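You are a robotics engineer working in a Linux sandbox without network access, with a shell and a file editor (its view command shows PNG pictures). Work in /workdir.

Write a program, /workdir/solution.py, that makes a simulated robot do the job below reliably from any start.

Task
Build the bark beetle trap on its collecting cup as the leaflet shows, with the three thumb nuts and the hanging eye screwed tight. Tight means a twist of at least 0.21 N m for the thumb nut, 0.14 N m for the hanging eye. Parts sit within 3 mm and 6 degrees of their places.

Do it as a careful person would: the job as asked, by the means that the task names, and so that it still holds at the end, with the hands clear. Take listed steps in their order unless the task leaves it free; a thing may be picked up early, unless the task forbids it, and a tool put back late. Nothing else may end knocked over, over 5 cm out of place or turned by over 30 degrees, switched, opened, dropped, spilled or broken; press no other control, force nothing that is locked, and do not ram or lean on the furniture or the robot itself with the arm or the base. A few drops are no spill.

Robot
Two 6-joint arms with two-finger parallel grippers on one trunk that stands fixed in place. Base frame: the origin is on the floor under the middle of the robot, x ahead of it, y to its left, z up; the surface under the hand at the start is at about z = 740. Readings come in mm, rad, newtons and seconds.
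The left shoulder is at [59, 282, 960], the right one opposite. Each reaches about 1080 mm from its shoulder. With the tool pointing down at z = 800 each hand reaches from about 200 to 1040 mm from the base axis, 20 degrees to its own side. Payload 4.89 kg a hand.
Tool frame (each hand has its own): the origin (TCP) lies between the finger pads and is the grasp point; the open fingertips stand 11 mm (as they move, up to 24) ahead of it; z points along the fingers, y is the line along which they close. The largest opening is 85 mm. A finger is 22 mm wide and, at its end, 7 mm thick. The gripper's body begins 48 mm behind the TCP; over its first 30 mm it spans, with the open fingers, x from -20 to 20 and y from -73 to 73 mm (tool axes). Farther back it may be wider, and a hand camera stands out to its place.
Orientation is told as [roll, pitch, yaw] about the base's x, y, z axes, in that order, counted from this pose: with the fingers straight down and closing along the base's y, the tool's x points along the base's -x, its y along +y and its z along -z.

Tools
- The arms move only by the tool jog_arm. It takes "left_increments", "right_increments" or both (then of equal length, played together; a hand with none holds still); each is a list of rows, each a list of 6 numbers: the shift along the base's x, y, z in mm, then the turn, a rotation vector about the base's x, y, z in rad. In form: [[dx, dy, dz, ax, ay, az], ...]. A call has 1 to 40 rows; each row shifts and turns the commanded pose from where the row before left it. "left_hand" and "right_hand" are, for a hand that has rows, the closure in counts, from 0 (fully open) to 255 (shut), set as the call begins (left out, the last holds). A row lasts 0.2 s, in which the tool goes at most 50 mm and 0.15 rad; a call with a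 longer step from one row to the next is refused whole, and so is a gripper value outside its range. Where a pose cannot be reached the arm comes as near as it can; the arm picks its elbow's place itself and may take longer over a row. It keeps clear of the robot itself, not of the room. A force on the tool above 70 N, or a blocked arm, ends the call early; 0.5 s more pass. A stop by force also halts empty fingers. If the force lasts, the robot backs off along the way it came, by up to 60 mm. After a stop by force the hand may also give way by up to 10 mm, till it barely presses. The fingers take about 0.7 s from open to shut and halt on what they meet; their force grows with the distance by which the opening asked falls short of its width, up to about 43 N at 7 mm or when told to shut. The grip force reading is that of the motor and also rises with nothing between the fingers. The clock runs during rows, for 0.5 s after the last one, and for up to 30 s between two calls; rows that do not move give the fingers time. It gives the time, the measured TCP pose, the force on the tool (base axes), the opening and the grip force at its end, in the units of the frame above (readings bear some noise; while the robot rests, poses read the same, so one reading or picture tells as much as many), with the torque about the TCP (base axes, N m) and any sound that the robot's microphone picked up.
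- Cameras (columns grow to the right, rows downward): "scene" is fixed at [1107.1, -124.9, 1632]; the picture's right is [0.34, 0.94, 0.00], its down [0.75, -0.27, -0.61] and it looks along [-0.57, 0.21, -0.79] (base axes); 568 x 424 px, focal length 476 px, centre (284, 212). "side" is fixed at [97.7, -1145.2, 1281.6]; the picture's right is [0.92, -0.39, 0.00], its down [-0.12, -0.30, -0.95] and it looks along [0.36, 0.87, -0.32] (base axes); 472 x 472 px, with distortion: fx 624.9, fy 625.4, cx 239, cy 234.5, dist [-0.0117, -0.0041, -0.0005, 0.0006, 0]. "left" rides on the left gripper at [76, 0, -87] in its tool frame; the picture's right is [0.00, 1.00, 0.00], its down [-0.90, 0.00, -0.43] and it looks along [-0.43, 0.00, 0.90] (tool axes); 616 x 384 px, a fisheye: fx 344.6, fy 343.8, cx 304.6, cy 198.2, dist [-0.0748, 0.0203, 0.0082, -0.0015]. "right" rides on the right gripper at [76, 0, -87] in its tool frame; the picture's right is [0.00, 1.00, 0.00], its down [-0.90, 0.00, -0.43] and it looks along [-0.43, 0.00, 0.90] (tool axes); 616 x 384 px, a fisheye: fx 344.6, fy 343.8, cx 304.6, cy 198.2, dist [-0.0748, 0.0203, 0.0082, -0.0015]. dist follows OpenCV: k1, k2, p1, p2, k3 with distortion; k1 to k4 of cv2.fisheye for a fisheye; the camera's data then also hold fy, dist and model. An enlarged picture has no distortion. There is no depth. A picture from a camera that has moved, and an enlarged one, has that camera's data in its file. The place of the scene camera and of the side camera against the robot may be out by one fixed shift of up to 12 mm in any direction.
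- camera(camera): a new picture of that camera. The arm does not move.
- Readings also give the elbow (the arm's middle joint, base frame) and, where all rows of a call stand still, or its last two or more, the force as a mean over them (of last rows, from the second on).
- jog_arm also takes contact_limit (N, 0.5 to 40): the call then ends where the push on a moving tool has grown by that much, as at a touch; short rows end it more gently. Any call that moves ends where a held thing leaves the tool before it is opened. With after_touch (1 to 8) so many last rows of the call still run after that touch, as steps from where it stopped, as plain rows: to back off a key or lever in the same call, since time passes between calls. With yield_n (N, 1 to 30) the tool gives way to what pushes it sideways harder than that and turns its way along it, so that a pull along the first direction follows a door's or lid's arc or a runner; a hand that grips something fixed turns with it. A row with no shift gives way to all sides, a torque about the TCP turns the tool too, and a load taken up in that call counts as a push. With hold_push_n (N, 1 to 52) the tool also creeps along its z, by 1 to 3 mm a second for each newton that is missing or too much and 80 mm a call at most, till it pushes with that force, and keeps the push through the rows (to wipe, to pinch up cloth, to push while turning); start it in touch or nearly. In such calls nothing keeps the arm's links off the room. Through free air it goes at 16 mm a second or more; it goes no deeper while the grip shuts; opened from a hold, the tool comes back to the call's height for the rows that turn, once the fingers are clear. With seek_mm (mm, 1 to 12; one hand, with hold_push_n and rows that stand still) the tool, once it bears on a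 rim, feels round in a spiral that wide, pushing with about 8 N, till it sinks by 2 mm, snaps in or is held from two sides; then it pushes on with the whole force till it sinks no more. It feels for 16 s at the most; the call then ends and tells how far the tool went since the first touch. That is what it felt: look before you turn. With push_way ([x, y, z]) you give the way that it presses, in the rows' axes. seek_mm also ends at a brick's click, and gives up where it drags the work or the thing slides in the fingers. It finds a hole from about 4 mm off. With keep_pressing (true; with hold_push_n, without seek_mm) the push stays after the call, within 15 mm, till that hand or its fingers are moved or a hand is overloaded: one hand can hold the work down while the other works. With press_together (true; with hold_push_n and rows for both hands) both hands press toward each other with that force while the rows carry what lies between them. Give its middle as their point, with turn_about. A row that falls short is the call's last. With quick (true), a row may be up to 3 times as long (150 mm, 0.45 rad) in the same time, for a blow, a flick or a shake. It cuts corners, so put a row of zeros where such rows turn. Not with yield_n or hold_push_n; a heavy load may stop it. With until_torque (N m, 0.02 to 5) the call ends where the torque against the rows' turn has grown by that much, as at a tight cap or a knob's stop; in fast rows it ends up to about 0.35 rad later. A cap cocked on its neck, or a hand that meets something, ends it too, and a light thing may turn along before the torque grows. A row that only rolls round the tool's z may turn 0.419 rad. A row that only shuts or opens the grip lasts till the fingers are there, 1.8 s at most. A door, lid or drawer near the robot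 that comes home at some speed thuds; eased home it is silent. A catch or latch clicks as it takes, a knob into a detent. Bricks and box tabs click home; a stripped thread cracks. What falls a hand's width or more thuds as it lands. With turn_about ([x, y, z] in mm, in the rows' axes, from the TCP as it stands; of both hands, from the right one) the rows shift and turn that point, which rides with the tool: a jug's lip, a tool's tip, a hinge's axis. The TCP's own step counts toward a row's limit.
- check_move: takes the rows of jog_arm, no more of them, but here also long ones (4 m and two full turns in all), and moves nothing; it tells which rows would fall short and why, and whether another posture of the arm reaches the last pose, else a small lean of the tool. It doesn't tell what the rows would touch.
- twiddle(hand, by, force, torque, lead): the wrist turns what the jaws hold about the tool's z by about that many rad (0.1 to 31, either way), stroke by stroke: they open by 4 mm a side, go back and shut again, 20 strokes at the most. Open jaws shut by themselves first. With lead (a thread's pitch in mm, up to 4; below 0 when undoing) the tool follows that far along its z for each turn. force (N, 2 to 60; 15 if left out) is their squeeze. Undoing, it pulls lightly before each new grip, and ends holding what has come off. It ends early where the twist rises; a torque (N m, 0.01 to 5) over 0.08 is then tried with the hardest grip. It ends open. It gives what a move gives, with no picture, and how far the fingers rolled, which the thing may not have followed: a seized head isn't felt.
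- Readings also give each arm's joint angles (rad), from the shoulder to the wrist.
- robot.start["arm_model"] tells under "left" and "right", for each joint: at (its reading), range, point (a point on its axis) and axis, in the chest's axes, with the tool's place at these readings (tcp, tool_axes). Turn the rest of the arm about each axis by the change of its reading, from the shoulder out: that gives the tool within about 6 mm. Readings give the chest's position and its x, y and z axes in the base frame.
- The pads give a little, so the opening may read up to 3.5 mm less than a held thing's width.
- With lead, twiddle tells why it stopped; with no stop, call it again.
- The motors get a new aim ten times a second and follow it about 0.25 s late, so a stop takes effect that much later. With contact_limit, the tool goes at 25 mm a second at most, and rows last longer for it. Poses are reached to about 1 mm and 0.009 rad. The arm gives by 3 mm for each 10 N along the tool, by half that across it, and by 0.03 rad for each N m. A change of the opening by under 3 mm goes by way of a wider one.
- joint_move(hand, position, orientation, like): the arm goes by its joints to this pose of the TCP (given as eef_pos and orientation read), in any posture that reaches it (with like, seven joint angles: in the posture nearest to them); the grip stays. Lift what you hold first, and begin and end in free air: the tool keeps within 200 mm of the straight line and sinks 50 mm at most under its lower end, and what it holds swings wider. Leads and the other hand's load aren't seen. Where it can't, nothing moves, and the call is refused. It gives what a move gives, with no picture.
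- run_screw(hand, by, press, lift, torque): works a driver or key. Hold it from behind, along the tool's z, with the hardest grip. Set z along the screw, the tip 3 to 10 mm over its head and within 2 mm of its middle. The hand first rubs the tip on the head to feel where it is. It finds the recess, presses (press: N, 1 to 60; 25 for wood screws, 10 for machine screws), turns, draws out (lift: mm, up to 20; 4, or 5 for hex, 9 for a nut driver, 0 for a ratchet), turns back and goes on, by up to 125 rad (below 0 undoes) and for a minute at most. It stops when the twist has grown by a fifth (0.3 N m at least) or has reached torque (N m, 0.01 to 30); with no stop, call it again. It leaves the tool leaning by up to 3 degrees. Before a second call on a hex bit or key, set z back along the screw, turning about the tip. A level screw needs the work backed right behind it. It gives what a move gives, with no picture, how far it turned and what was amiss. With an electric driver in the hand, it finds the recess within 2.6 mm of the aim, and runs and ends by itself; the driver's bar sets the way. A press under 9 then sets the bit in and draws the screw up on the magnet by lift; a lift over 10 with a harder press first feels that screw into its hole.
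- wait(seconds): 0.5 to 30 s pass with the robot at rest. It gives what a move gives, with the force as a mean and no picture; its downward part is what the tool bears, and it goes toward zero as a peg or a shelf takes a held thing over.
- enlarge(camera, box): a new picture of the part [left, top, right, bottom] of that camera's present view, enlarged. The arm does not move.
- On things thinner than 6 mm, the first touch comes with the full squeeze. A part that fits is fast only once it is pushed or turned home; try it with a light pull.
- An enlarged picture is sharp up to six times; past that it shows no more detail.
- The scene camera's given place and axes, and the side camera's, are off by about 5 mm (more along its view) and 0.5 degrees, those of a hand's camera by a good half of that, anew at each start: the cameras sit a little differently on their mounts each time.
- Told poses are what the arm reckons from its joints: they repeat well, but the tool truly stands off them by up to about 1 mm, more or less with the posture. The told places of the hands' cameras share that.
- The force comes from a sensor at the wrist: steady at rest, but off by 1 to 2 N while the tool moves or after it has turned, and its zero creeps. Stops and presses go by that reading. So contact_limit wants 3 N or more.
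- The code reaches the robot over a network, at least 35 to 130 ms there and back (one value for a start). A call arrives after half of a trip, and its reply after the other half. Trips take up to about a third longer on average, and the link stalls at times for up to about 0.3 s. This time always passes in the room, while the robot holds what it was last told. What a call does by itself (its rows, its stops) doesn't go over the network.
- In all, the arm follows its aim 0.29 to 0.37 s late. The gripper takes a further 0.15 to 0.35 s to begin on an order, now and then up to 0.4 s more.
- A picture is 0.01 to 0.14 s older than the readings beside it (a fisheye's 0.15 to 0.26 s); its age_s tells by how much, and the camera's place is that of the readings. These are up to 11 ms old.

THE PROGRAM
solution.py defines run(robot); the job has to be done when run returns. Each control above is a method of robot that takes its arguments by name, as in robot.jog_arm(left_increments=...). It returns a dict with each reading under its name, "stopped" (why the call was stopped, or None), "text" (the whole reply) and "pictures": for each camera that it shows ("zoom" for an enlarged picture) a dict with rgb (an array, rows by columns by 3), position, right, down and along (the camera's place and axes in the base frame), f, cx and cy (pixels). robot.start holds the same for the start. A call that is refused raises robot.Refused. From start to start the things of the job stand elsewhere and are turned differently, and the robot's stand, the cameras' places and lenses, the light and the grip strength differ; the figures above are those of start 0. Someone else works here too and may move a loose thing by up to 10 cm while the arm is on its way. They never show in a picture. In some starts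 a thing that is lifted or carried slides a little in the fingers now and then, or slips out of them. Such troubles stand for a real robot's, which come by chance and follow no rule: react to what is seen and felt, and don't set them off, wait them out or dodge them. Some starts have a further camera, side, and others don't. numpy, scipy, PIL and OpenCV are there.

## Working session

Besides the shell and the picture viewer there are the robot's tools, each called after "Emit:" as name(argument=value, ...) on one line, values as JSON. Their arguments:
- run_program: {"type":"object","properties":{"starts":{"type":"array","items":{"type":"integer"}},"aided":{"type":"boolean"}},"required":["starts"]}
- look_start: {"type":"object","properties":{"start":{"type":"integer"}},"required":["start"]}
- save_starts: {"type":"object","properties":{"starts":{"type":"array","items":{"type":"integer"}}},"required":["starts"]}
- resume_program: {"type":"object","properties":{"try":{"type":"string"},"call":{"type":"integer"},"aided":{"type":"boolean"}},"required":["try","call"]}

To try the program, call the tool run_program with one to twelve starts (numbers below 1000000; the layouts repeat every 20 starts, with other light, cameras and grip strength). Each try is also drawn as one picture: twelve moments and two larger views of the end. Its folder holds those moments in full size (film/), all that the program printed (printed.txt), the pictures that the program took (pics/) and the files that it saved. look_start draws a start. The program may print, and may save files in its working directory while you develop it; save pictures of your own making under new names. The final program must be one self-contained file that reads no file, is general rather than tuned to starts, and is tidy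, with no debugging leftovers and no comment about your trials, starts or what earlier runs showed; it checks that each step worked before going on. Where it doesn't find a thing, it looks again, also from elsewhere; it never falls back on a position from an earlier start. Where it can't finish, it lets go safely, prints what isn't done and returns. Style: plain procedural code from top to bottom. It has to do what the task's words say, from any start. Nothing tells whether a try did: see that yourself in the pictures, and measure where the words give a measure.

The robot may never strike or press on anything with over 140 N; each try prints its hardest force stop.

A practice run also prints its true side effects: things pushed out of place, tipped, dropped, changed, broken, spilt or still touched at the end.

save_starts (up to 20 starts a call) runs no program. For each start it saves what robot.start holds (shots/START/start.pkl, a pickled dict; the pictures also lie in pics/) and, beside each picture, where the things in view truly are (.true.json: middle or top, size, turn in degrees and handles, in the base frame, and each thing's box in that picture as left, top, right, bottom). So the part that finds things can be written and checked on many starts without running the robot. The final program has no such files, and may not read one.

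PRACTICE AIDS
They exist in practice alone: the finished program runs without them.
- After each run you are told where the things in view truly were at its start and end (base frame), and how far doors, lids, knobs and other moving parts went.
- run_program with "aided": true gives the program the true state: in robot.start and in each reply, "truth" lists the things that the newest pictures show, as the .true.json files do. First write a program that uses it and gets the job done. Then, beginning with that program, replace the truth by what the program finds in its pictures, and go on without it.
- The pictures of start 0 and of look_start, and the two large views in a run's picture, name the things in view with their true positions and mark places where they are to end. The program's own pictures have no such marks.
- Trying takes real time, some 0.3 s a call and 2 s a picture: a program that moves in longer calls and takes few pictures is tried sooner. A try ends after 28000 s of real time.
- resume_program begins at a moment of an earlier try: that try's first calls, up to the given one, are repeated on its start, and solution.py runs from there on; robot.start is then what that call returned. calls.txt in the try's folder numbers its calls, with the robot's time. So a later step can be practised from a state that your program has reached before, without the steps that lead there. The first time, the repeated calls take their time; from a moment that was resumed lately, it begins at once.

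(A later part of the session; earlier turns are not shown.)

View /tmp/end035.png

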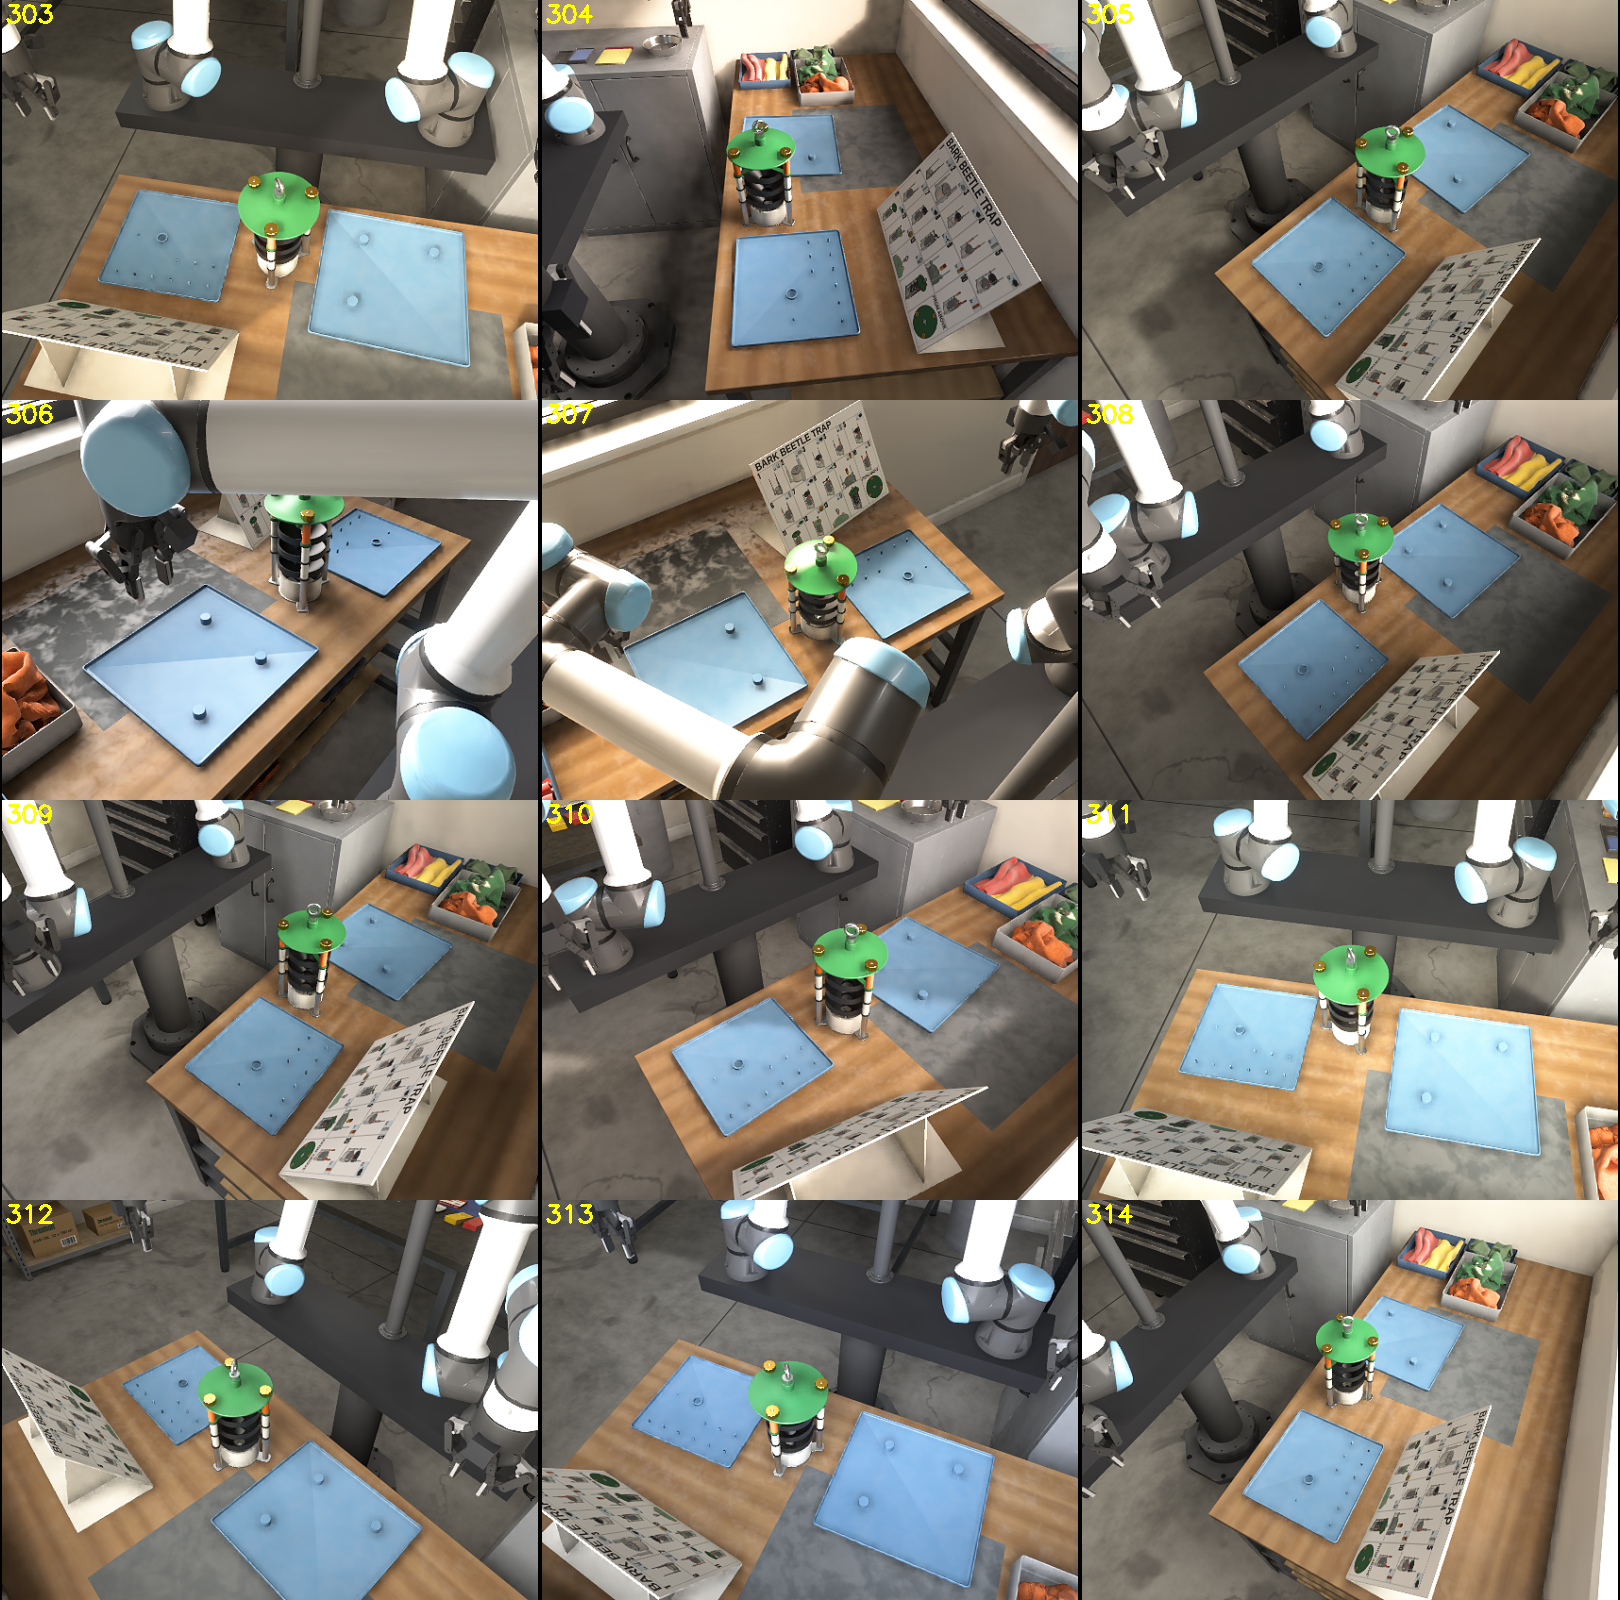

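View /tmp/zoom035.png

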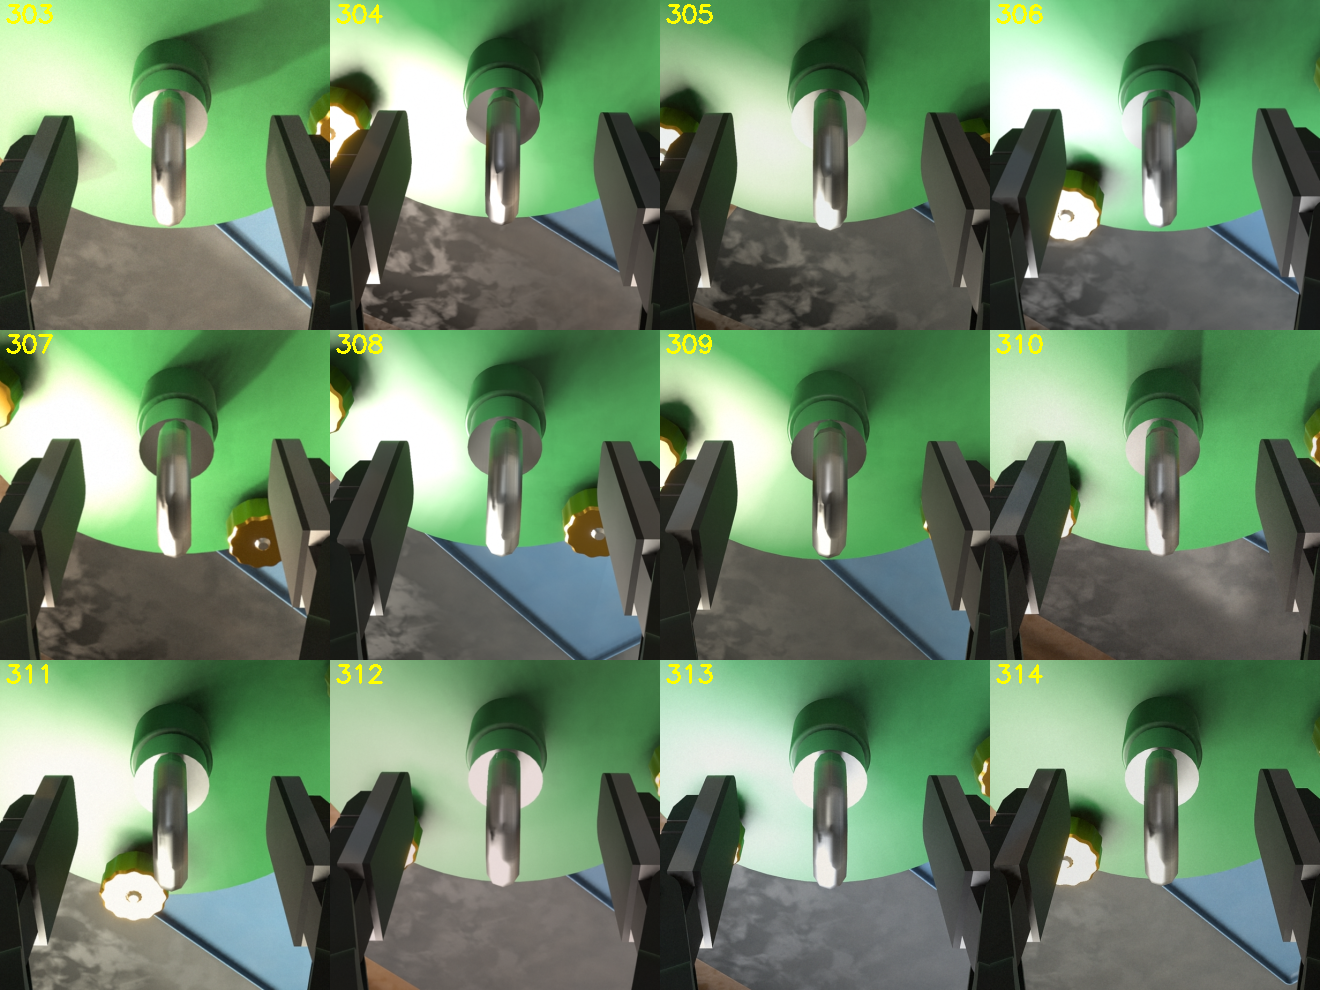

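Emit:
run_program(starts=[315,316,317,318,319,320,321,322])

```text
start 315: the program ran to its end; ended at 1458 s after 779 calls; force stops 0; side effects: none; picture: runs/036_start315/film.png
truly, at the start (base frame, mm): collecting cup middle [529.0, 31.0, 868.0], turned 21.0 degrees; trap funnel middle [483.0, 429.0, 772.0], turned -53.0 degrees; trap funnel middle [503.0, 257.0, 772.0], turned -53.0 degrees; trap funnel middle [673.0, 268.0, 772.0], turned -53.0 degrees; short spacer middle [708.0, -105.0, 760.0], turned -142.0 degrees; short spacer middle [667.0, -467.0, 760.0], turned -31.0 degrees; short spacer middle [561.0, -454.0, 760.0], turned 165.0 degrees; short spacer middle [708.0, 8.0, 760.0], turned 13.0 degrees; short spacer middle [367.0, -162.0, 760.0], turned 68.0 degrees; short spacer middle [708.0, -194.0, 760.0], turned 49.0 degrees; long spacer middle [392.0, 10.0, 765.0], turned -162.0 degrees; long spacer middle [597.0, -454.0, 765.0], turned -177.0 degrees; long spacer middle [374.0, 78.0, 765.0], turned -6.0 degrees; drain sieve middle [457.0, -343.0, 756.0], turned -90.0 degrees; lure holder middle [481.0, -193.0, 755.0], turned -90.0 degrees; lure vial middle [367.0, -351.0, 760.0], turned -74.0 degrees
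truly, at the end (base frame, mm): collecting cup middle [531.0, 31.0, 868.0], turned 19.0 degrees; trap funnel middle [548.0, 14.0, 894.0], turned -102.0 degrees; trap funnel middle [548.0, 15.0, 806.0], turned -101.0 degrees; trap funnel middle [548.0, 15.0, 850.0], turned -102.0 degrees; short spacer middle [489.0, -36.0, 854.0], turned -110.0 degrees; short spacer middle [604.0, 3.0, 898.0], turned 21.0 degrees; short spacer middle [489.0, -35.0, 898.0], turned -171.0 degrees; short spacer middle [514.0, 83.0, 854.0], turned 9.0 degrees; short spacer middle [604.0, 4.0, 854.0], turned 79.0 degrees; short spacer middle [514.0, 84.0, 898.0], turned 63.0 degrees; long spacer middle [514.0, 83.0, 951.0], turned -154.0 degrees; long spacer middle [604.0, 3.0, 951.0], turned -109.0 degrees; long spacer middle [489.0, -36.0, 951.0], turned 12.0 degrees; drain sieve middle [536.0, 17.0, 759.0], turned -92.0 degrees; lure holder middle [552.0, 13.0, 933.0], turned -102.0 degrees; lure vial middle [534.0, 17.0, 946.0], turned -30.0 degrees
Fitted: drain sieve.
Fitted: funnel.
Fitted: short spacer.
Fitted: short spacer.
Fitted: short spacer.
Fitted: funnel.
Fitted: short spacer.
Fitted: short spacer.
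Fitted: short spacer.
Fitted: funnel.
Fitted: lure holder.
Fitted: lure vial.
Fitted: long spacer.
Fitted: long spacer.
Fitted: long spacer.
Fitted: roof.
The thumb nut is tight at 0.32 N m.
Fitted: thumb nut.
The thumb nut is tight at 0.31 N m.
Fitted: thumb nut.
The thumb nut is tight at 0.29 N m.
Fitted: thumb nut.
The hanging eye is tight at 0.24 N m.
Fitted: hanging eye.
The trap is built.

start 316: the program ran to its end; ended at 1299 s after 668 calls; force stops 0; side effects: none; picture: runs/036_start316/film.png
truly, at the start (base frame, mm): collecting cup middle [573.0, 24.0, 868.0], turned -170.0 degrees; trap funnel middle [447.0, 450.0, 772.0], turned -64.0 degrees; trap funnel middle [435.0, 278.0, 772.0], turned -64.0 degrees; trap funnel middle [604.0, 255.0, 772.0], turned -64.0 degrees; short spacer middle [650.0, -293.0, 760.0], turned -178.0 degrees; short spacer middle [550.0, -231.0, 764.0], turned 45.0 degrees; short spacer middle [345.0, 19.0, 760.0], turned 94.0 degrees; short spacer middle [575.0, -116.0, 764.0], turned -29.0 degrees; short spacer middle [325.0, -271.0, 760.0], turned -16.0 degrees; short spacer middle [556.0, -308.0, 764.0], turned -82.0 degrees; long spacer middle [525.0, -270.0, 769.0], turned -5.0 degrees; long spacer middle [374.0, -437.0, 747.0], turned -145.0 degrees; long spacer middle [647.0, -175.0, 765.0], turned -132.0 degrees; drain sieve middle [407.0, -343.0, 756.0], turned -90.0 degrees; lure holder middle [431.0, -193.0, 755.0], turned -90.0 degrees; lure vial middle [427.0, -437.0, 760.0], turned -27.0 degrees
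truly, at the end (base frame, mm): collecting cup middle [572.0, 24.0, 868.0], turned -170.0 degrees; trap funnel middle [571.0, 28.0, 894.0], turned -170.0 degrees; trap funnel middle [579.0, 47.0, 850.0], turned -50.0 degrees; trap funnel middle [579.0, 48.0, 806.0], turned -50.0 degrees; short spacer middle [623.0, 84.0, 898.0], turned -136.0 degrees; short spacer middle [581.0, -30.0, 854.0], turned 40.0 degrees; short spacer middle [504.0, 64.0, 854.0], turned 109.0 degrees; short spacer middle [622.0, 84.0, 854.0], turned -59.0 degrees; short spacer middle [581.0, -29.0, 898.0], turned 0.0 degrees; short spacer middle [503.0, 64.0, 898.0], turned -22.0 degrees; long spacer middle [504.0, 64.0, 951.0], turned 33.0 degrees; long spacer middle [581.0, -29.0, 951.0], turned 13.0 degrees; long spacer middle [623.0, 84.0, 951.0], turned -106.0 degrees; drain sieve middle [570.0, 40.0, 759.0], turned -42.0 degrees; lure holder middle [582.0, 51.0, 933.0], turned -50.0 degrees; lure vial middle [569.0, 39.0, 946.0], turned 8.0 degrees
Fitted: drain sieve.
Fitted: funnel.
Fitted: short spacer.
Fitted: short spacer.
Fitted: short spacer.
Fitted: funnel.
Fitted: short spacer.
Fitted: short spacer.
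Fitted: short spacer.
Fitted: funnel.
Fitted: lure holder.
Fitted: lure vial.
Fitted: long spacer.
Fitted: long spacer.
Fitted: long spacer.
Fitted: roof.
The thumb nut is tight at 0.34 N m.
Fitted: thumb nut.
The thumb nut is tight at 0.30 N m.
Fitted: thumb nut.
The thumb nut is tight at 0.32 N m.
Fitted: thumb nut.
The hanging eye is tight at 0.23 N m.
Fitted: hanging eye.
The trap is built.

start 317: the program ran to its end; ended at 1450 s after 740 calls; force stops 0; side effects: none; picture: runs/036_start317/film.png
truly, at the start (base frame, mm): collecting cup middle [533.0, 57.0, 868.0], turned 1.0 degrees; trap funnel middle [492.0, 525.0, 772.0], turned 91.0 degrees; trap funnel middle [490.0, 328.0, 772.0], turned -175.0 degrees; trap funnel middle [698.0, 281.0, 772.0], turned -63.0 degrees; short spacer middle [664.0, 125.0, 760.0], turned -84.0 degrees; short spacer middle [539.0, -408.0, 760.0], turned -79.0 degrees; short spacer middle [729.0, 110.0, 760.0], turned 137.0 degrees; short spacer middle [626.0, -97.0, 764.0], turned 148.0 degrees; short spacer middle [704.0, -314.0, 764.0], turned 48.0 degrees; short spacer middle [488.0, -388.0, 747.0], turned -4.0 degrees; long spacer middle [595.0, -322.0, 769.0], turned 63.0 degrees; long spacer middle [407.0, -66.0, 765.0], turned -107.0 degrees; long spacer middle [429.0, 14.0, 765.0], turned -133.0 degrees; drain sieve middle [507.0, -293.0, 756.0], turned -90.0 degrees; lure holder middle [531.0, -143.0, 755.0], turned -90.0 degrees; lure vial middle [587.0, -389.0, 760.0], turned 125.0 degrees
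truly, at the end (base frame, mm): collecting cup middle [536.0, 58.0, 868.0], turned -2.0 degrees; trap funnel middle [536.0, 56.0, 894.0], turned -2.0 degrees; trap funnel middle [525.0, 37.0, 850.0], turned 119.0 degrees; trap funnel middle [546.0, 36.0, 806.0], turned -122.0 degrees; short spacer middle [538.0, 112.0, 854.0], turned -62.0 degrees; short spacer middle [474.0, 9.0, 898.0], turned -33.0 degrees; short spacer middle [595.0, 6.0, 854.0], turned 134.0 degrees; short spacer middle [474.0, 10.0, 854.0], turned 150.0 degrees; short spacer middle [537.0, 112.0, 898.0], turned 98.0 degrees; short spacer middle [594.0, 6.0, 898.0], turned 128.0 degrees; long spacer middle [594.0, 6.0, 951.0], turned 98.0 degrees; long spacer middle [473.0, 9.0, 951.0], turned -108.0 degrees; long spacer middle [537.0, 113.0, 951.0], turned -143.0 degrees; drain sieve middle [536.0, 44.0, 759.0], turned -1.0 degrees; lure holder middle [550.0, 33.0, 933.0], turned -122.0 degrees; lure vial middle [534.0, 42.0, 946.0], turned 164.0 degrees
Fitted: drain sieve.
Fitted: funnel.
Fitted: short spacer.
Fitted: short spacer.
Fitted: short spacer.
Fitted: funnel.
Fitted: short spacer.
Fitted: short spacer.
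Fitted: short spacer.
Fitted: funnel.
Fitted: lure holder.
Fitted: lure vial.
Fitted: long spacer.
Fitted: long spacer.
Fitted: long spacer.
Fitted: roof.
The thumb nut is tight at 0.31 N m.
Fitted: thumb nut.
The thumb nut is tight at 0.31 N m.
Fitted: thumb nut.
Setback: the fingers did not shut on the thumb nut alone.
Setback: the thumb nut is not where it was.
The thumb nut is tight at 0.29 N m.
Fitted: thumb nut.
The hanging eye is tight at 0.22 N m.
Fitted: hanging eye.
The trap is built.

start 318: the program ran to its end; ended at 1427 s after 702 calls; force stops 0; side effects: none; picture: runs/036_start318/film.png
truly, at the start (base frame, mm): collecting cup middle [639.0, 57.0, 868.0], turned 86.0 degrees; trap funnel middle [444.0, 497.0, 772.0], turned 76.0 degrees; trap funnel middle [398.0, 274.0, 772.0], turned 137.0 degrees; trap funnel middle [641.0, 259.0, 772.0], turned -61.0 degrees; short spacer middle [428.0, 41.0, 760.0], turned 55.0 degrees; short spacer middle [601.0, -398.0, 760.0], turned 103.0 degrees; short spacer middle [583.0, -301.0, 764.0], turned -106.0 degrees; short spacer middle [393.0, 87.0, 760.0], turned -55.0 degrees; short spacer middle [385.0, -164.0, 760.0], turned -11.0 degrees; short spacer middle [687.0, -96.0, 760.0], turned -45.0 degrees; long spacer middle [533.0, -275.0, 769.0], turned 33.0 degrees; long spacer middle [662.0, -284.0, 769.0], turned -65.0 degrees; long spacer middle [561.0, -402.0, 765.0], turned 160.0 degrees; drain sieve middle [457.0, -293.0, 756.0], turned -90.0 degrees; lure holder middle [481.0, -143.0, 755.0], turned -90.0 degrees; lure vial middle [704.0, -138.0, 760.0], turned 19.0 degrees
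truly, at the end (base frame, mm): collecting cup middle [626.0, 61.0, 868.0], turned 86.0 degrees; trap funnel middle [649.0, 70.0, 894.0], turned -35.0 degrees; trap funnel middle [630.0, 61.0, 850.0], turned 86.0 degrees; trap funnel middle [649.0, 71.0, 806.0], turned -35.0 degrees; short spacer middle [572.0, 66.0, 854.0], turned 76.0 degrees; short spacer middle [672.0, -3.0, 898.0], turned 137.0 degrees; short spacer middle [572.0, 66.0, 898.0], turned -105.0 degrees; short spacer middle [672.0, -3.0, 854.0], turned -38.0 degrees; short spacer middle [682.0, 118.0, 898.0], turned 19.0 degrees; short spacer middle [682.0, 118.0, 854.0], turned 20.0 degrees; long spacer middle [572.0, 65.0, 951.0], turned 92.0 degrees; long spacer middle [681.0, 117.0, 951.0], turned -10.0 degrees; long spacer middle [672.0, -3.0, 951.0], turned 161.0 degrees; drain sieve middle [642.0, 61.0, 759.0], turned -35.0 degrees; lure holder middle [651.0, 74.0, 933.0], turned -35.0 degrees; lure vial middle [641.0, 60.0, 946.0], turned 35.0 degrees
Fitted: drain sieve.
Fitted: funnel.
Fitted: short spacer.
Fitted: short spacer.
Fitted: short spacer.
Fitted: funnel.
Fitted: short spacer.
Fitted: short spacer.
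Fitted: short spacer.
Fitted: funnel.
Fitted: lure holder.
Fitted: lure vial.
Fitted: long spacer.
Fitted: long spacer.
Fitted: long spacer.
The roof did not go on; lining it up again.
Fitted: roof.
The thumb nut is tight at 0.29 N m.
Fitted: thumb nut.
The thumb nut is tight at 0.29 N m.
Fitted: thumb nut.
The thumb nut is tight at 0.31 N m.
Fitted: thumb nut.
The hanging eye is tight at 0.23 N m.
Fitted: hanging eye.
The trap is built.

start 319: the program ran to its end; ended at 1606 s after 765 calls; force stops 0; side effects: none; picture: runs/036_start319/film.png
truly, at the start (base frame, mm): collecting cup middle [637.0, 15.0, 868.0], turned -92.0 degrees; trap funnel middle [498.0, 455.0, 772.0], turned -64.0 degrees; trap funnel middle [531.0, 229.0, 772.0], turned -63.0 degrees; trap funnel middle [701.0, 210.0, 772.0], turned -63.0 degrees; short spacer middle [412.0, -218.0, 760.0], turned 37.0 degrees; short spacer middle [448.0, 13.0, 760.0], turned 82.0 degrees; short spacer middle [745.0, -440.0, 760.0], turned -144.0 degrees; short spacer middle [628.0, -92.0, 760.0], turned 86.0 degrees; short spacer middle [578.0, -372.0, 764.0], turned -127.0 degrees; short spacer middle [483.0, -419.0, 760.0], turned 2.0 degrees; long spacer middle [588.0, -415.0, 765.0], turned 92.0 degrees; long spacer middle [737.0, -31.0, 765.0], turned -129.0 degrees; long spacer middle [653.0, -358.0, 769.0], turned 47.0 degrees; drain sieve middle [507.0, -343.0, 756.0], turned -90.0 degrees; lure holder middle [531.0, -193.0, 755.0], turned -90.0 degrees; lure vial middle [461.0, 67.0, 760.0], turned -71.0 degrees
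truly, at the end (base frame, mm): collecting cup middle [637.0, 16.0, 868.0], turned -94.0 degrees; trap funnel middle [633.0, 16.0, 894.0], turned -95.0 degrees; trap funnel middle [633.0, 16.0, 850.0], turned -94.0 degrees; trap funnel middle [634.0, 16.0, 806.0], turned -94.0 degrees; short spacer middle [691.0, 12.0, 854.0], turned 33.0 degrees; short spacer middle [582.0, -41.0, 854.0], turned 93.0 degrees; short spacer middle [691.0, 12.0, 898.0], turned -106.0 degrees; short spacer middle [590.0, 80.0, 854.0], turned 57.0 degrees; short spacer middle [590.0, 80.0, 898.0], turned -56.0 degrees; short spacer middle [582.0, -41.0, 898.0], turned 18.0 degrees; long spacer middle [690.0, 11.0, 951.0], turned 99.0 degrees; long spacer middle [591.0, 80.0, 951.0], turned 109.0 degrees; long spacer middle [581.0, -40.0, 951.0], turned 62.0 degrees; drain sieve middle [620.0, 16.0, 759.0], turned -85.0 degrees; lure holder middle [639.0, 15.0, 933.0], turned -95.0 degrees; lure vial middle [622.0, 17.0, 946.0], turned -64.0 degrees
Fitted: drain sieve.
Fitted: funnel.
Fitted: short spacer.
Fitted: short spacer.
Fitted: short spacer.
Fitted: funnel.
Fitted: short spacer.
Fitted: short spacer.
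Fitted: short spacer.
Fitted: funnel.
Fitted: lure holder.
Fitted: lure vial.
Fitted: long spacer.
Fitted: long spacer.
Fitted: long spacer.
Fitted: roof.
Setback: the fingers did not shut on the thumb nut alone.
Setback: the thumb nut is not where it was.
The thumb nut is tight at 0.31 N m.
Fitted: thumb nut.
The thumb nut is tight at 0.29 N m.
Fitted: thumb nut.
The thumb nut is tight at 0.34 N m.
Fitted: thumb nut.
The hanging eye is tight at 0.24 N m.
Fitted: hanging eye.
The trap is built.

start 320: the program ran to its end; ended at 1535 s after 829 calls; force stops 0; side effects: none; picture: runs/036_start320/film.png
truly, at the start (base frame, mm): collecting cup middle [593.0, 102.0, 868.0], turned -85.0 degrees; trap funnel middle [469.0, 496.0, 772.0], turned -59.0 degrees; trap funnel middle [434.0, 286.0, 772.0], turned -1.0 degrees; trap funnel middle [642.0, 316.0, 772.0], turned -59.0 degrees; short spacer middle [373.0, -270.0, 760.0], turned -12.0 degrees; short spacer middle [533.0, -343.0, 760.0], turned -145.0 degrees; short spacer middle [700.0, -222.0, 760.0], turned 40.0 degrees; short spacer middle [718.0, 90.0, 760.0], turned -171.0 degrees; short spacer middle [385.0, -212.0, 760.0], turned -143.0 degrees; short spacer middle [697.0, -42.0, 760.0], turned 12.0 degrees; long spacer middle [650.0, -124.0, 769.0], turned 139.0 degrees; long spacer middle [470.0, 138.0, 765.0], turned -16.0 degrees; long spacer middle [651.0, -43.0, 769.0], turned 111.0 degrees; drain sieve middle [457.0, -243.0, 756.0], turned -90.0 degrees; lure holder middle [481.0, -93.0, 755.0], turned -90.0 degrees; lure vial middle [442.0, -347.0, 760.0], turned -11.0 degrees
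truly, at the end (base frame, mm): collecting cup middle [595.0, 104.0, 868.0], turned -88.0 degrees; trap funnel middle [591.0, 104.0, 894.0], turned -88.0 degrees; trap funnel middle [572.0, 113.0, 850.0], turned 32.0 degrees; trap funnel middle [592.0, 103.0, 806.0], turned -88.0 degrees; short spacer middle [542.0, 163.0, 898.0], turned 6.0 degrees; short spacer middle [546.0, 41.0, 898.0], turned -103.0 degrees; short spacer middle [547.0, 42.0, 854.0], turned 36.0 degrees; short spacer middle [649.0, 105.0, 854.0], turned -118.0 degrees; short spacer middle [649.0, 105.0, 898.0], turned -136.0 degrees; short spacer middle [542.0, 162.0, 854.0], turned 35.0 degrees; long spacer middle [546.0, 42.0, 951.0], turned 114.0 degrees; long spacer middle [648.0, 106.0, 951.0], turned -32.0 degrees; long spacer middle [542.0, 163.0, 951.0], turned 153.0 degrees; drain sieve middle [580.0, 103.0, 759.0], turned -98.0 degrees; lure holder middle [596.0, 104.0, 933.0], turned -88.0 degrees; lure vial middle [579.0, 104.0, 946.0], turned 23.0 degrees
Fitted: drain sieve.
Fitted: funnel.
Fitted: short spacer.
Fitted: short spacer.
Fitted: short spacer.
Fitted: funnel.
Fitted: short spacer.
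Fitted: short spacer.
Fitted: short spacer.
Fitted: funnel.
Fitted: lure holder.
Fitted: lure vial.
Fitted: long spacer.
Fitted: long spacer.
Fitted: long spacer.
Fitted: roof.
The thumb nut is tight at 0.30 N m.
Fitted: thumb nut.
The thumb nut is tight at 0.31 N m.
Fitted: thumb nut.
Setback: the fingers did not shut on the thumb nut alone.
Setback: the thumb nut is not where it was.
The thumb nut is tight at 0.31 N m.
Fitted: thumb nut.
The hanging eye did not go on; lining it up again.
The hanging eye is tight at 0.25 N m.
Fitted: hanging eye.
The trap is built.

start 321: the program ran to its end; ended at 1471 s after 761 calls; force stops 0; side effects: none; picture: runs/036_start321/film.png
truly, at the start (base frame, mm): collecting cup middle [527.0, 1.0, 868.0], turned 85.0 degrees; trap funnel middle [470.0, 403.0, 772.0], turned 54.0 degrees; trap funnel middle [455.0, 192.0, 772.0], turned 151.0 degrees; trap funnel middle [697.0, 212.0, 772.0], turned -60.0 degrees; short spacer middle [806.0, 68.0, 760.0], turned 54.0 degrees; short spacer middle [429.0, -274.0, 760.0], turned 148.0 degrees; short spacer middle [753.0, -261.0, 760.0], turned 17.0 degrees; short spacer middle [704.0, -358.0, 764.0], turned 150.0 degrees; short spacer middle [695.0, -253.0, 764.0], turned -23.0 degrees; short spacer middle [577.0, -450.0, 760.0], turned 158.0 degrees; long spacer middle [669.0, -414.0, 765.0], turned -35.0 degrees; long spacer middle [635.0, -87.0, 765.0], turned 29.0 degrees; long spacer middle [420.0, -22.0, 765.0], turned 77.0 degrees; drain sieve middle [495.0, -358.0, 756.0], turned -136.0 degrees; lure holder middle [530.0, -193.0, 755.0], turned -90.0 degrees; lure vial middle [675.0, -17.0, 760.0], turned -78.0 degrees
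truly, at the end (base frame, mm): collecting cup middle [525.0, 2.0, 868.0], turned 84.0 degrees; trap funnel middle [548.0, 10.0, 894.0], turned -36.0 degrees; trap funnel middle [528.0, 1.0, 806.0], turned 84.0 degrees; trap funnel middle [546.0, -11.0, 850.0], turned -156.0 degrees; short spacer middle [582.0, 56.0, 854.0], turned 13.0 degrees; short spacer middle [471.0, 7.0, 854.0], turned -144.0 degrees; short spacer middle [582.0, 57.0, 898.0], turned 82.0 degrees; short spacer middle [472.0, 7.0, 898.0], turned -127.0 degrees; short spacer middle [569.0, -63.0, 854.0], turned 8.0 degrees; short spacer middle [570.0, -64.0, 898.0], turned -162.0 degrees; long spacer middle [569.0, -64.0, 951.0], turned -28.0 degrees; long spacer middle [471.0, 8.0, 951.0], turned -15.0 degrees; long spacer middle [582.0, 57.0, 951.0], turned 101.0 degrees; drain sieve middle [541.0, 0.0, 759.0], turned -72.0 degrees; lure holder middle [551.0, 14.0, 933.0], turned -36.0 degrees; lure vial middle [541.0, 0.0, 946.0], turned -84.0 degrees
Fitted: drain sieve.
Fitted: funnel.
Fitted: short spacer.
Fitted: short spacer.
Fitted: short spacer.
Fitted: funnel.
Fitted: short spacer.
Fitted: short spacer.
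Fitted: short spacer.
The funnel did not go on; lining it up again.
Fitted: funnel.
Fitted: lure holder.
Fitted: lure vial.
Fitted: long spacer.
Fitted: long spacer.
Fitted: long spacer.
Fitted: roof.
Setback: the thumb nut needs another grip.
The thumb nut did not go on; lining it up again.
The thumb nut is tight at 0.30 N m.
Fitted: thumb nut.
Setback: the right arm did not get where it was sent (stopped in row 6 (right hand): the held thing left the tool; the commanded pose is now the measured one).
Setback: the fingers did not shut on the thumb nut alone.
Setback: the thumb nut is not where it was.
The thumb nut is tight at 0.29 N m.
Fitted: thumb nut.
The thumb nut is tight at 0.30 N m.
Fitted: thumb nut.
Setback: the hanging eye is not in the fingers as it was.
The hanging eye is tight at 0.24 N m.
Fitted: hanging eye.
The trap is built.

start 322: the program ran to its end; ended at 1473 s after 738 calls; force stops 0; side effects: none; picture: runs/036_start322/film.png
truly, at the start (base frame, mm): collecting cup middle [763.0, 54.0, 868.0], turned -89.0 degrees; trap funnel middle [649.0, 501.0, 772.0], turned -85.0 degrees; trap funnel middle [673.0, 283.0, 772.0], turned -61.0 degrees; trap funnel middle [843.0, 270.0, 772.0], turned -61.0 degrees; short spacer middle [875.0, 105.0, 760.0], turned -112.0 degrees; short spacer middle [637.0, 96.0, 760.0], turned 148.0 degrees; short spacer middle [577.0, -245.0, 760.0], turned 24.0 degrees; short spacer middle [875.0, -390.0, 760.0], turned -96.0 degrees; short spacer middle [748.0, -383.0, 760.0], turned 180.0 degrees; short spacer middle [836.0, -386.0, 760.0], turned -3.0 degrees; long spacer middle [887.0, -220.0, 765.0], turned -157.0 degrees; long spacer middle [857.0, -343.0, 769.0], turned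 138.0 degrees; long spacer middle [887.0, -34.0, 765.0], turned -100.0 degrees; drain sieve middle [657.0, -293.0, 756.0], turned -90.0 degrees; lure holder middle [699.0, -132.0, 755.0], turned -78.0 degrees; lure vial middle [564.0, -107.0, 760.0], turned 100.0 degrees
truly, at the end (base frame, mm): collecting cup middle [677.0, 57.0, 868.0], turned -92.0 degrees; trap funnel middle [674.0, 57.0, 894.0], turned -92.0 degrees; trap funnel middle [674.0, 58.0, 806.0], turned -92.0 degrees; trap funnel middle [674.0, 58.0, 850.0], turned -92.0 degrees; short spacer middle [732.0, 54.0, 854.0], turned -156.0 degrees; short spacer middle [624.0, -2.0, 854.0], turned 132.0 degrees; short spacer middle [629.0, 120.0, 854.0], turned 40.0 degrees; short spacer middle [624.0, -1.0, 898.0], turned -47.0 degrees; short spacer middle [731.0, 55.0, 898.0], turned -98.0 degrees; short spacer middle [630.0, 120.0, 898.0], turned 7.0 degrees; long spacer middle [629.0, 120.0, 951.0], turned -100.0 degrees; long spacer middle [625.0, -2.0, 951.0], turned 154.0 degrees; long spacer middle [732.0, 55.0, 951.0], turned -114.0 degrees; drain sieve middle [662.0, 58.0, 759.0], turned -93.0 degrees; lure holder middle [680.0, 57.0, 933.0], turned -92.0 degrees; lure vial middle [662.0, 58.0, 946.0], turned 109.0 degrees
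Fitted: drain sieve.
Fitted: funnel.
Fitted: short spacer.
Fitted: short spacer.
Fitted: short spacer.
Fitted: funnel.
Fitted: short spacer.
Fitted: short spacer.
Fitted: short spacer.
Fitted: funnel.
Fitted: lure holder.
Fitted: lure vial.
Fitted: long spacer.
Fitted: long spacer.
Fitted: long spacer.
Fitted: roof.
The thumb nut is tight at 0.32 N m.
Fitted: thumb nut.
The thumb nut did not go on; lining it up again.
The thumb nut did not go on; lining it up again.
The thumb nut is tight at 0.33 N m.
Fitted: thumb nut.
The thumb nut is tight at 0.29 N m.
Fitted: thumb nut.
The hanging eye is tight at 0.22 N m.
Fitted: hanging eye.
The trap is built.
```

```bash
cd /workdir && python3 - <<'EOF'
import cv2,glob,numpy as np
t=[]
for s in range(315,323):
    a=cv2.imread(sorted(glob.glob(f'runs/036_start{s}/film/*.png'))[-1])[:,50:590].copy()
    z=cv2.imread(sorted(glob.glob(f'runs/036_start{s}/pics/*_zoom.png'),key=lambda f:int(f.split('/')[-1].split('_')[0]))[-1])
    im=np.hstack([cv2.resize(a,(459,340),interpolation=cv2.INTER_AREA),cv2.resize(z,(340,340),interpolation=cv2.INTER_AREA)])
    cv2.putText(im,str(s),(5,22),0,.8,(0,255,255),2); t.append(im)
cv2.imwrite('/tmp/end036.png',np.vstack([np.hstack(t[i:i+2]) for i in range(0,8,2)]))
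EOF
cmp solution.py runs/036_start315/solution.py && echo same
for p in "left the tool" "did not go on" "did not shut" "not in the fingers"; do echo "$p: $(grep -l "$p" runs/03[56]_start3*/printed.txt | wc -l)"; done; grep -h "tight at" runs/03[56]_start3*/printed.txt | sort | uniq -c
```

```text
same
left the tool: 7
did not go on: 14
did not shut: 4
not in the fingers: 1
      7 The hanging eye is tight at 0.22 N m.
      7 The hanging eye is tight at 0.23 N m.
      3 The hanging eye is tight at 0.24 N m.
      2 The hanging eye is tight at 0.25 N m.
      1 The hanging eye is tight at 0.26 N m.
     23 The thumb nut is tight at 0.29 N m.
     10 The thumb nut is tight at 0.30 N m.
     11 The thumb nut is tight at 0.31 N m.
      8 The thumb nut is tight at 0.32 N m.
      3 The thumb nut is tight at 0.33 N m.
      3 The thumb nut is tight at 0.34 N m.
      1 The thumb nut is tight at 0.36 N m.
      1 The thumb nut is tight at 0.37 N m.
```

View /tmp/end036.png

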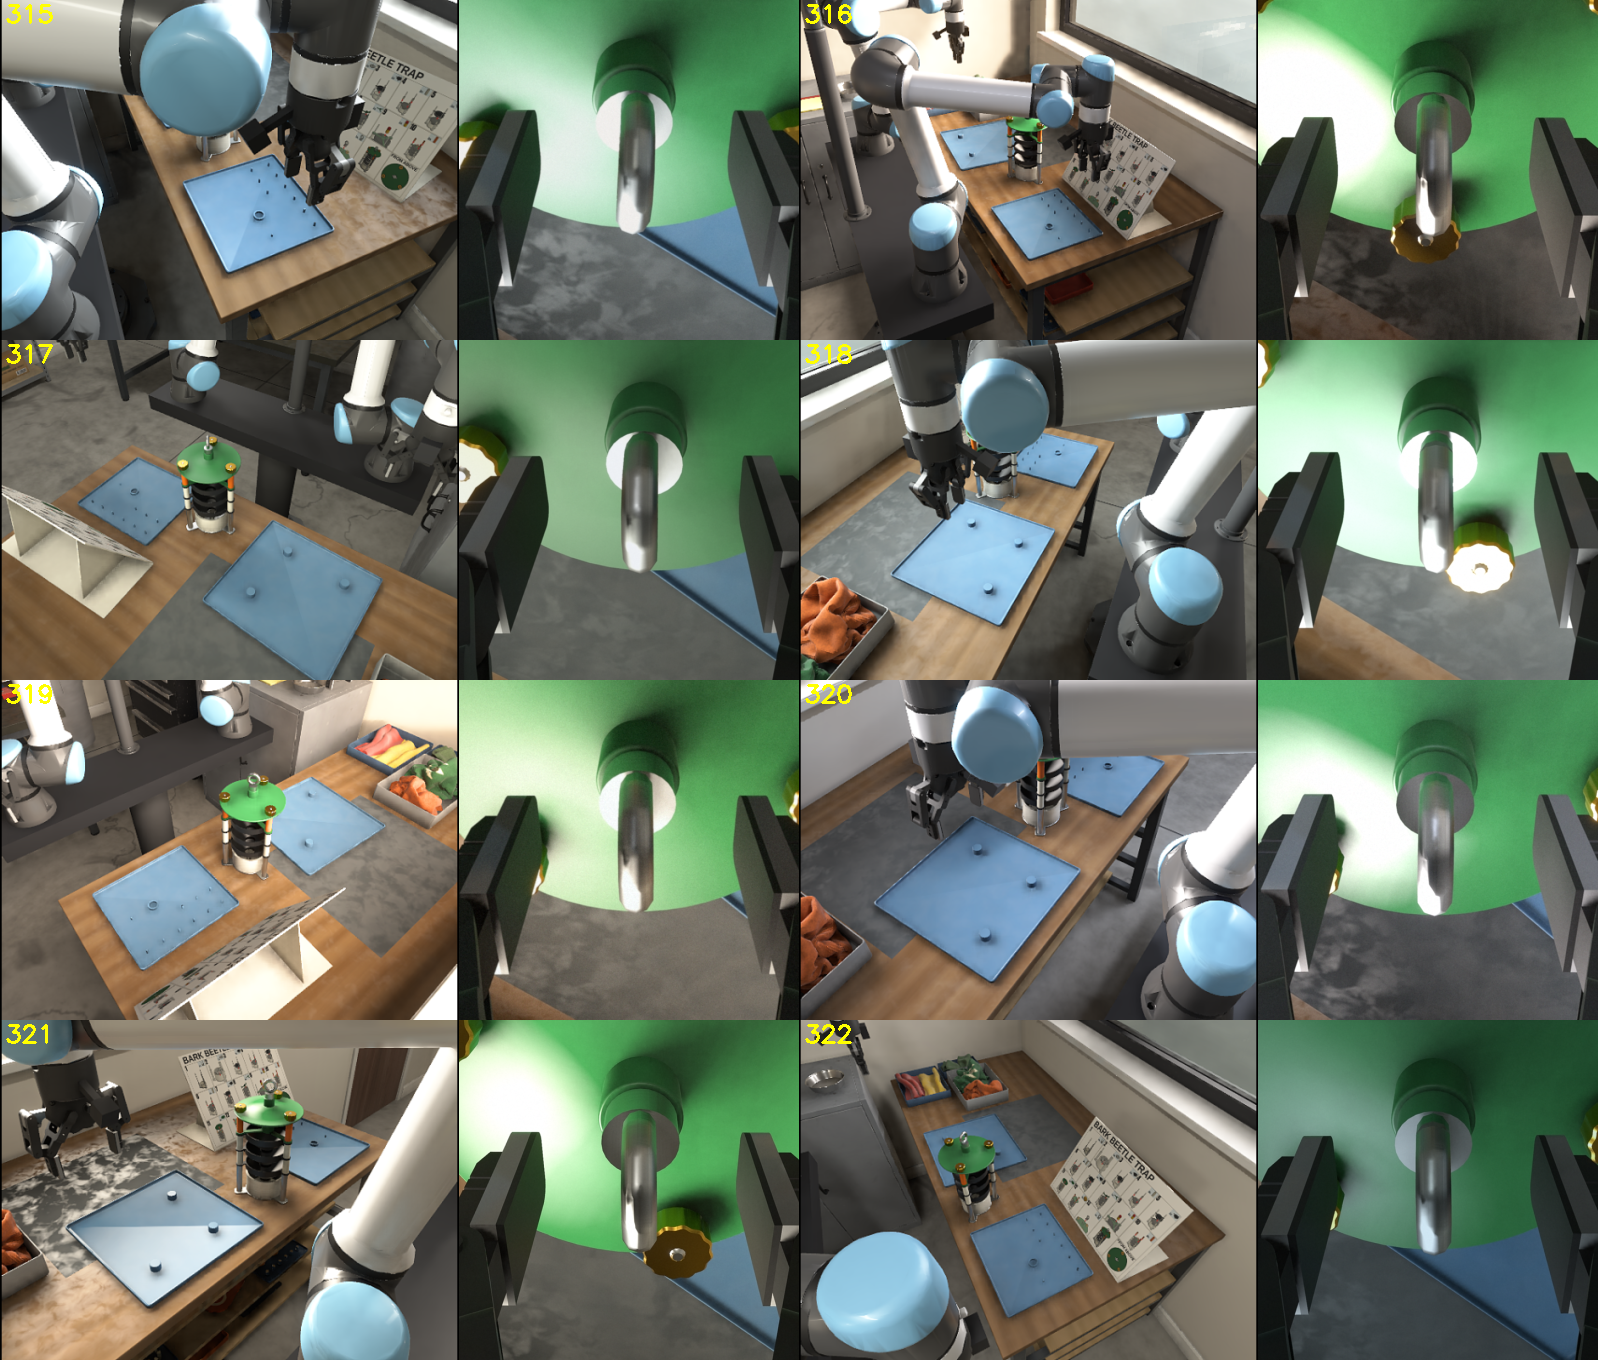

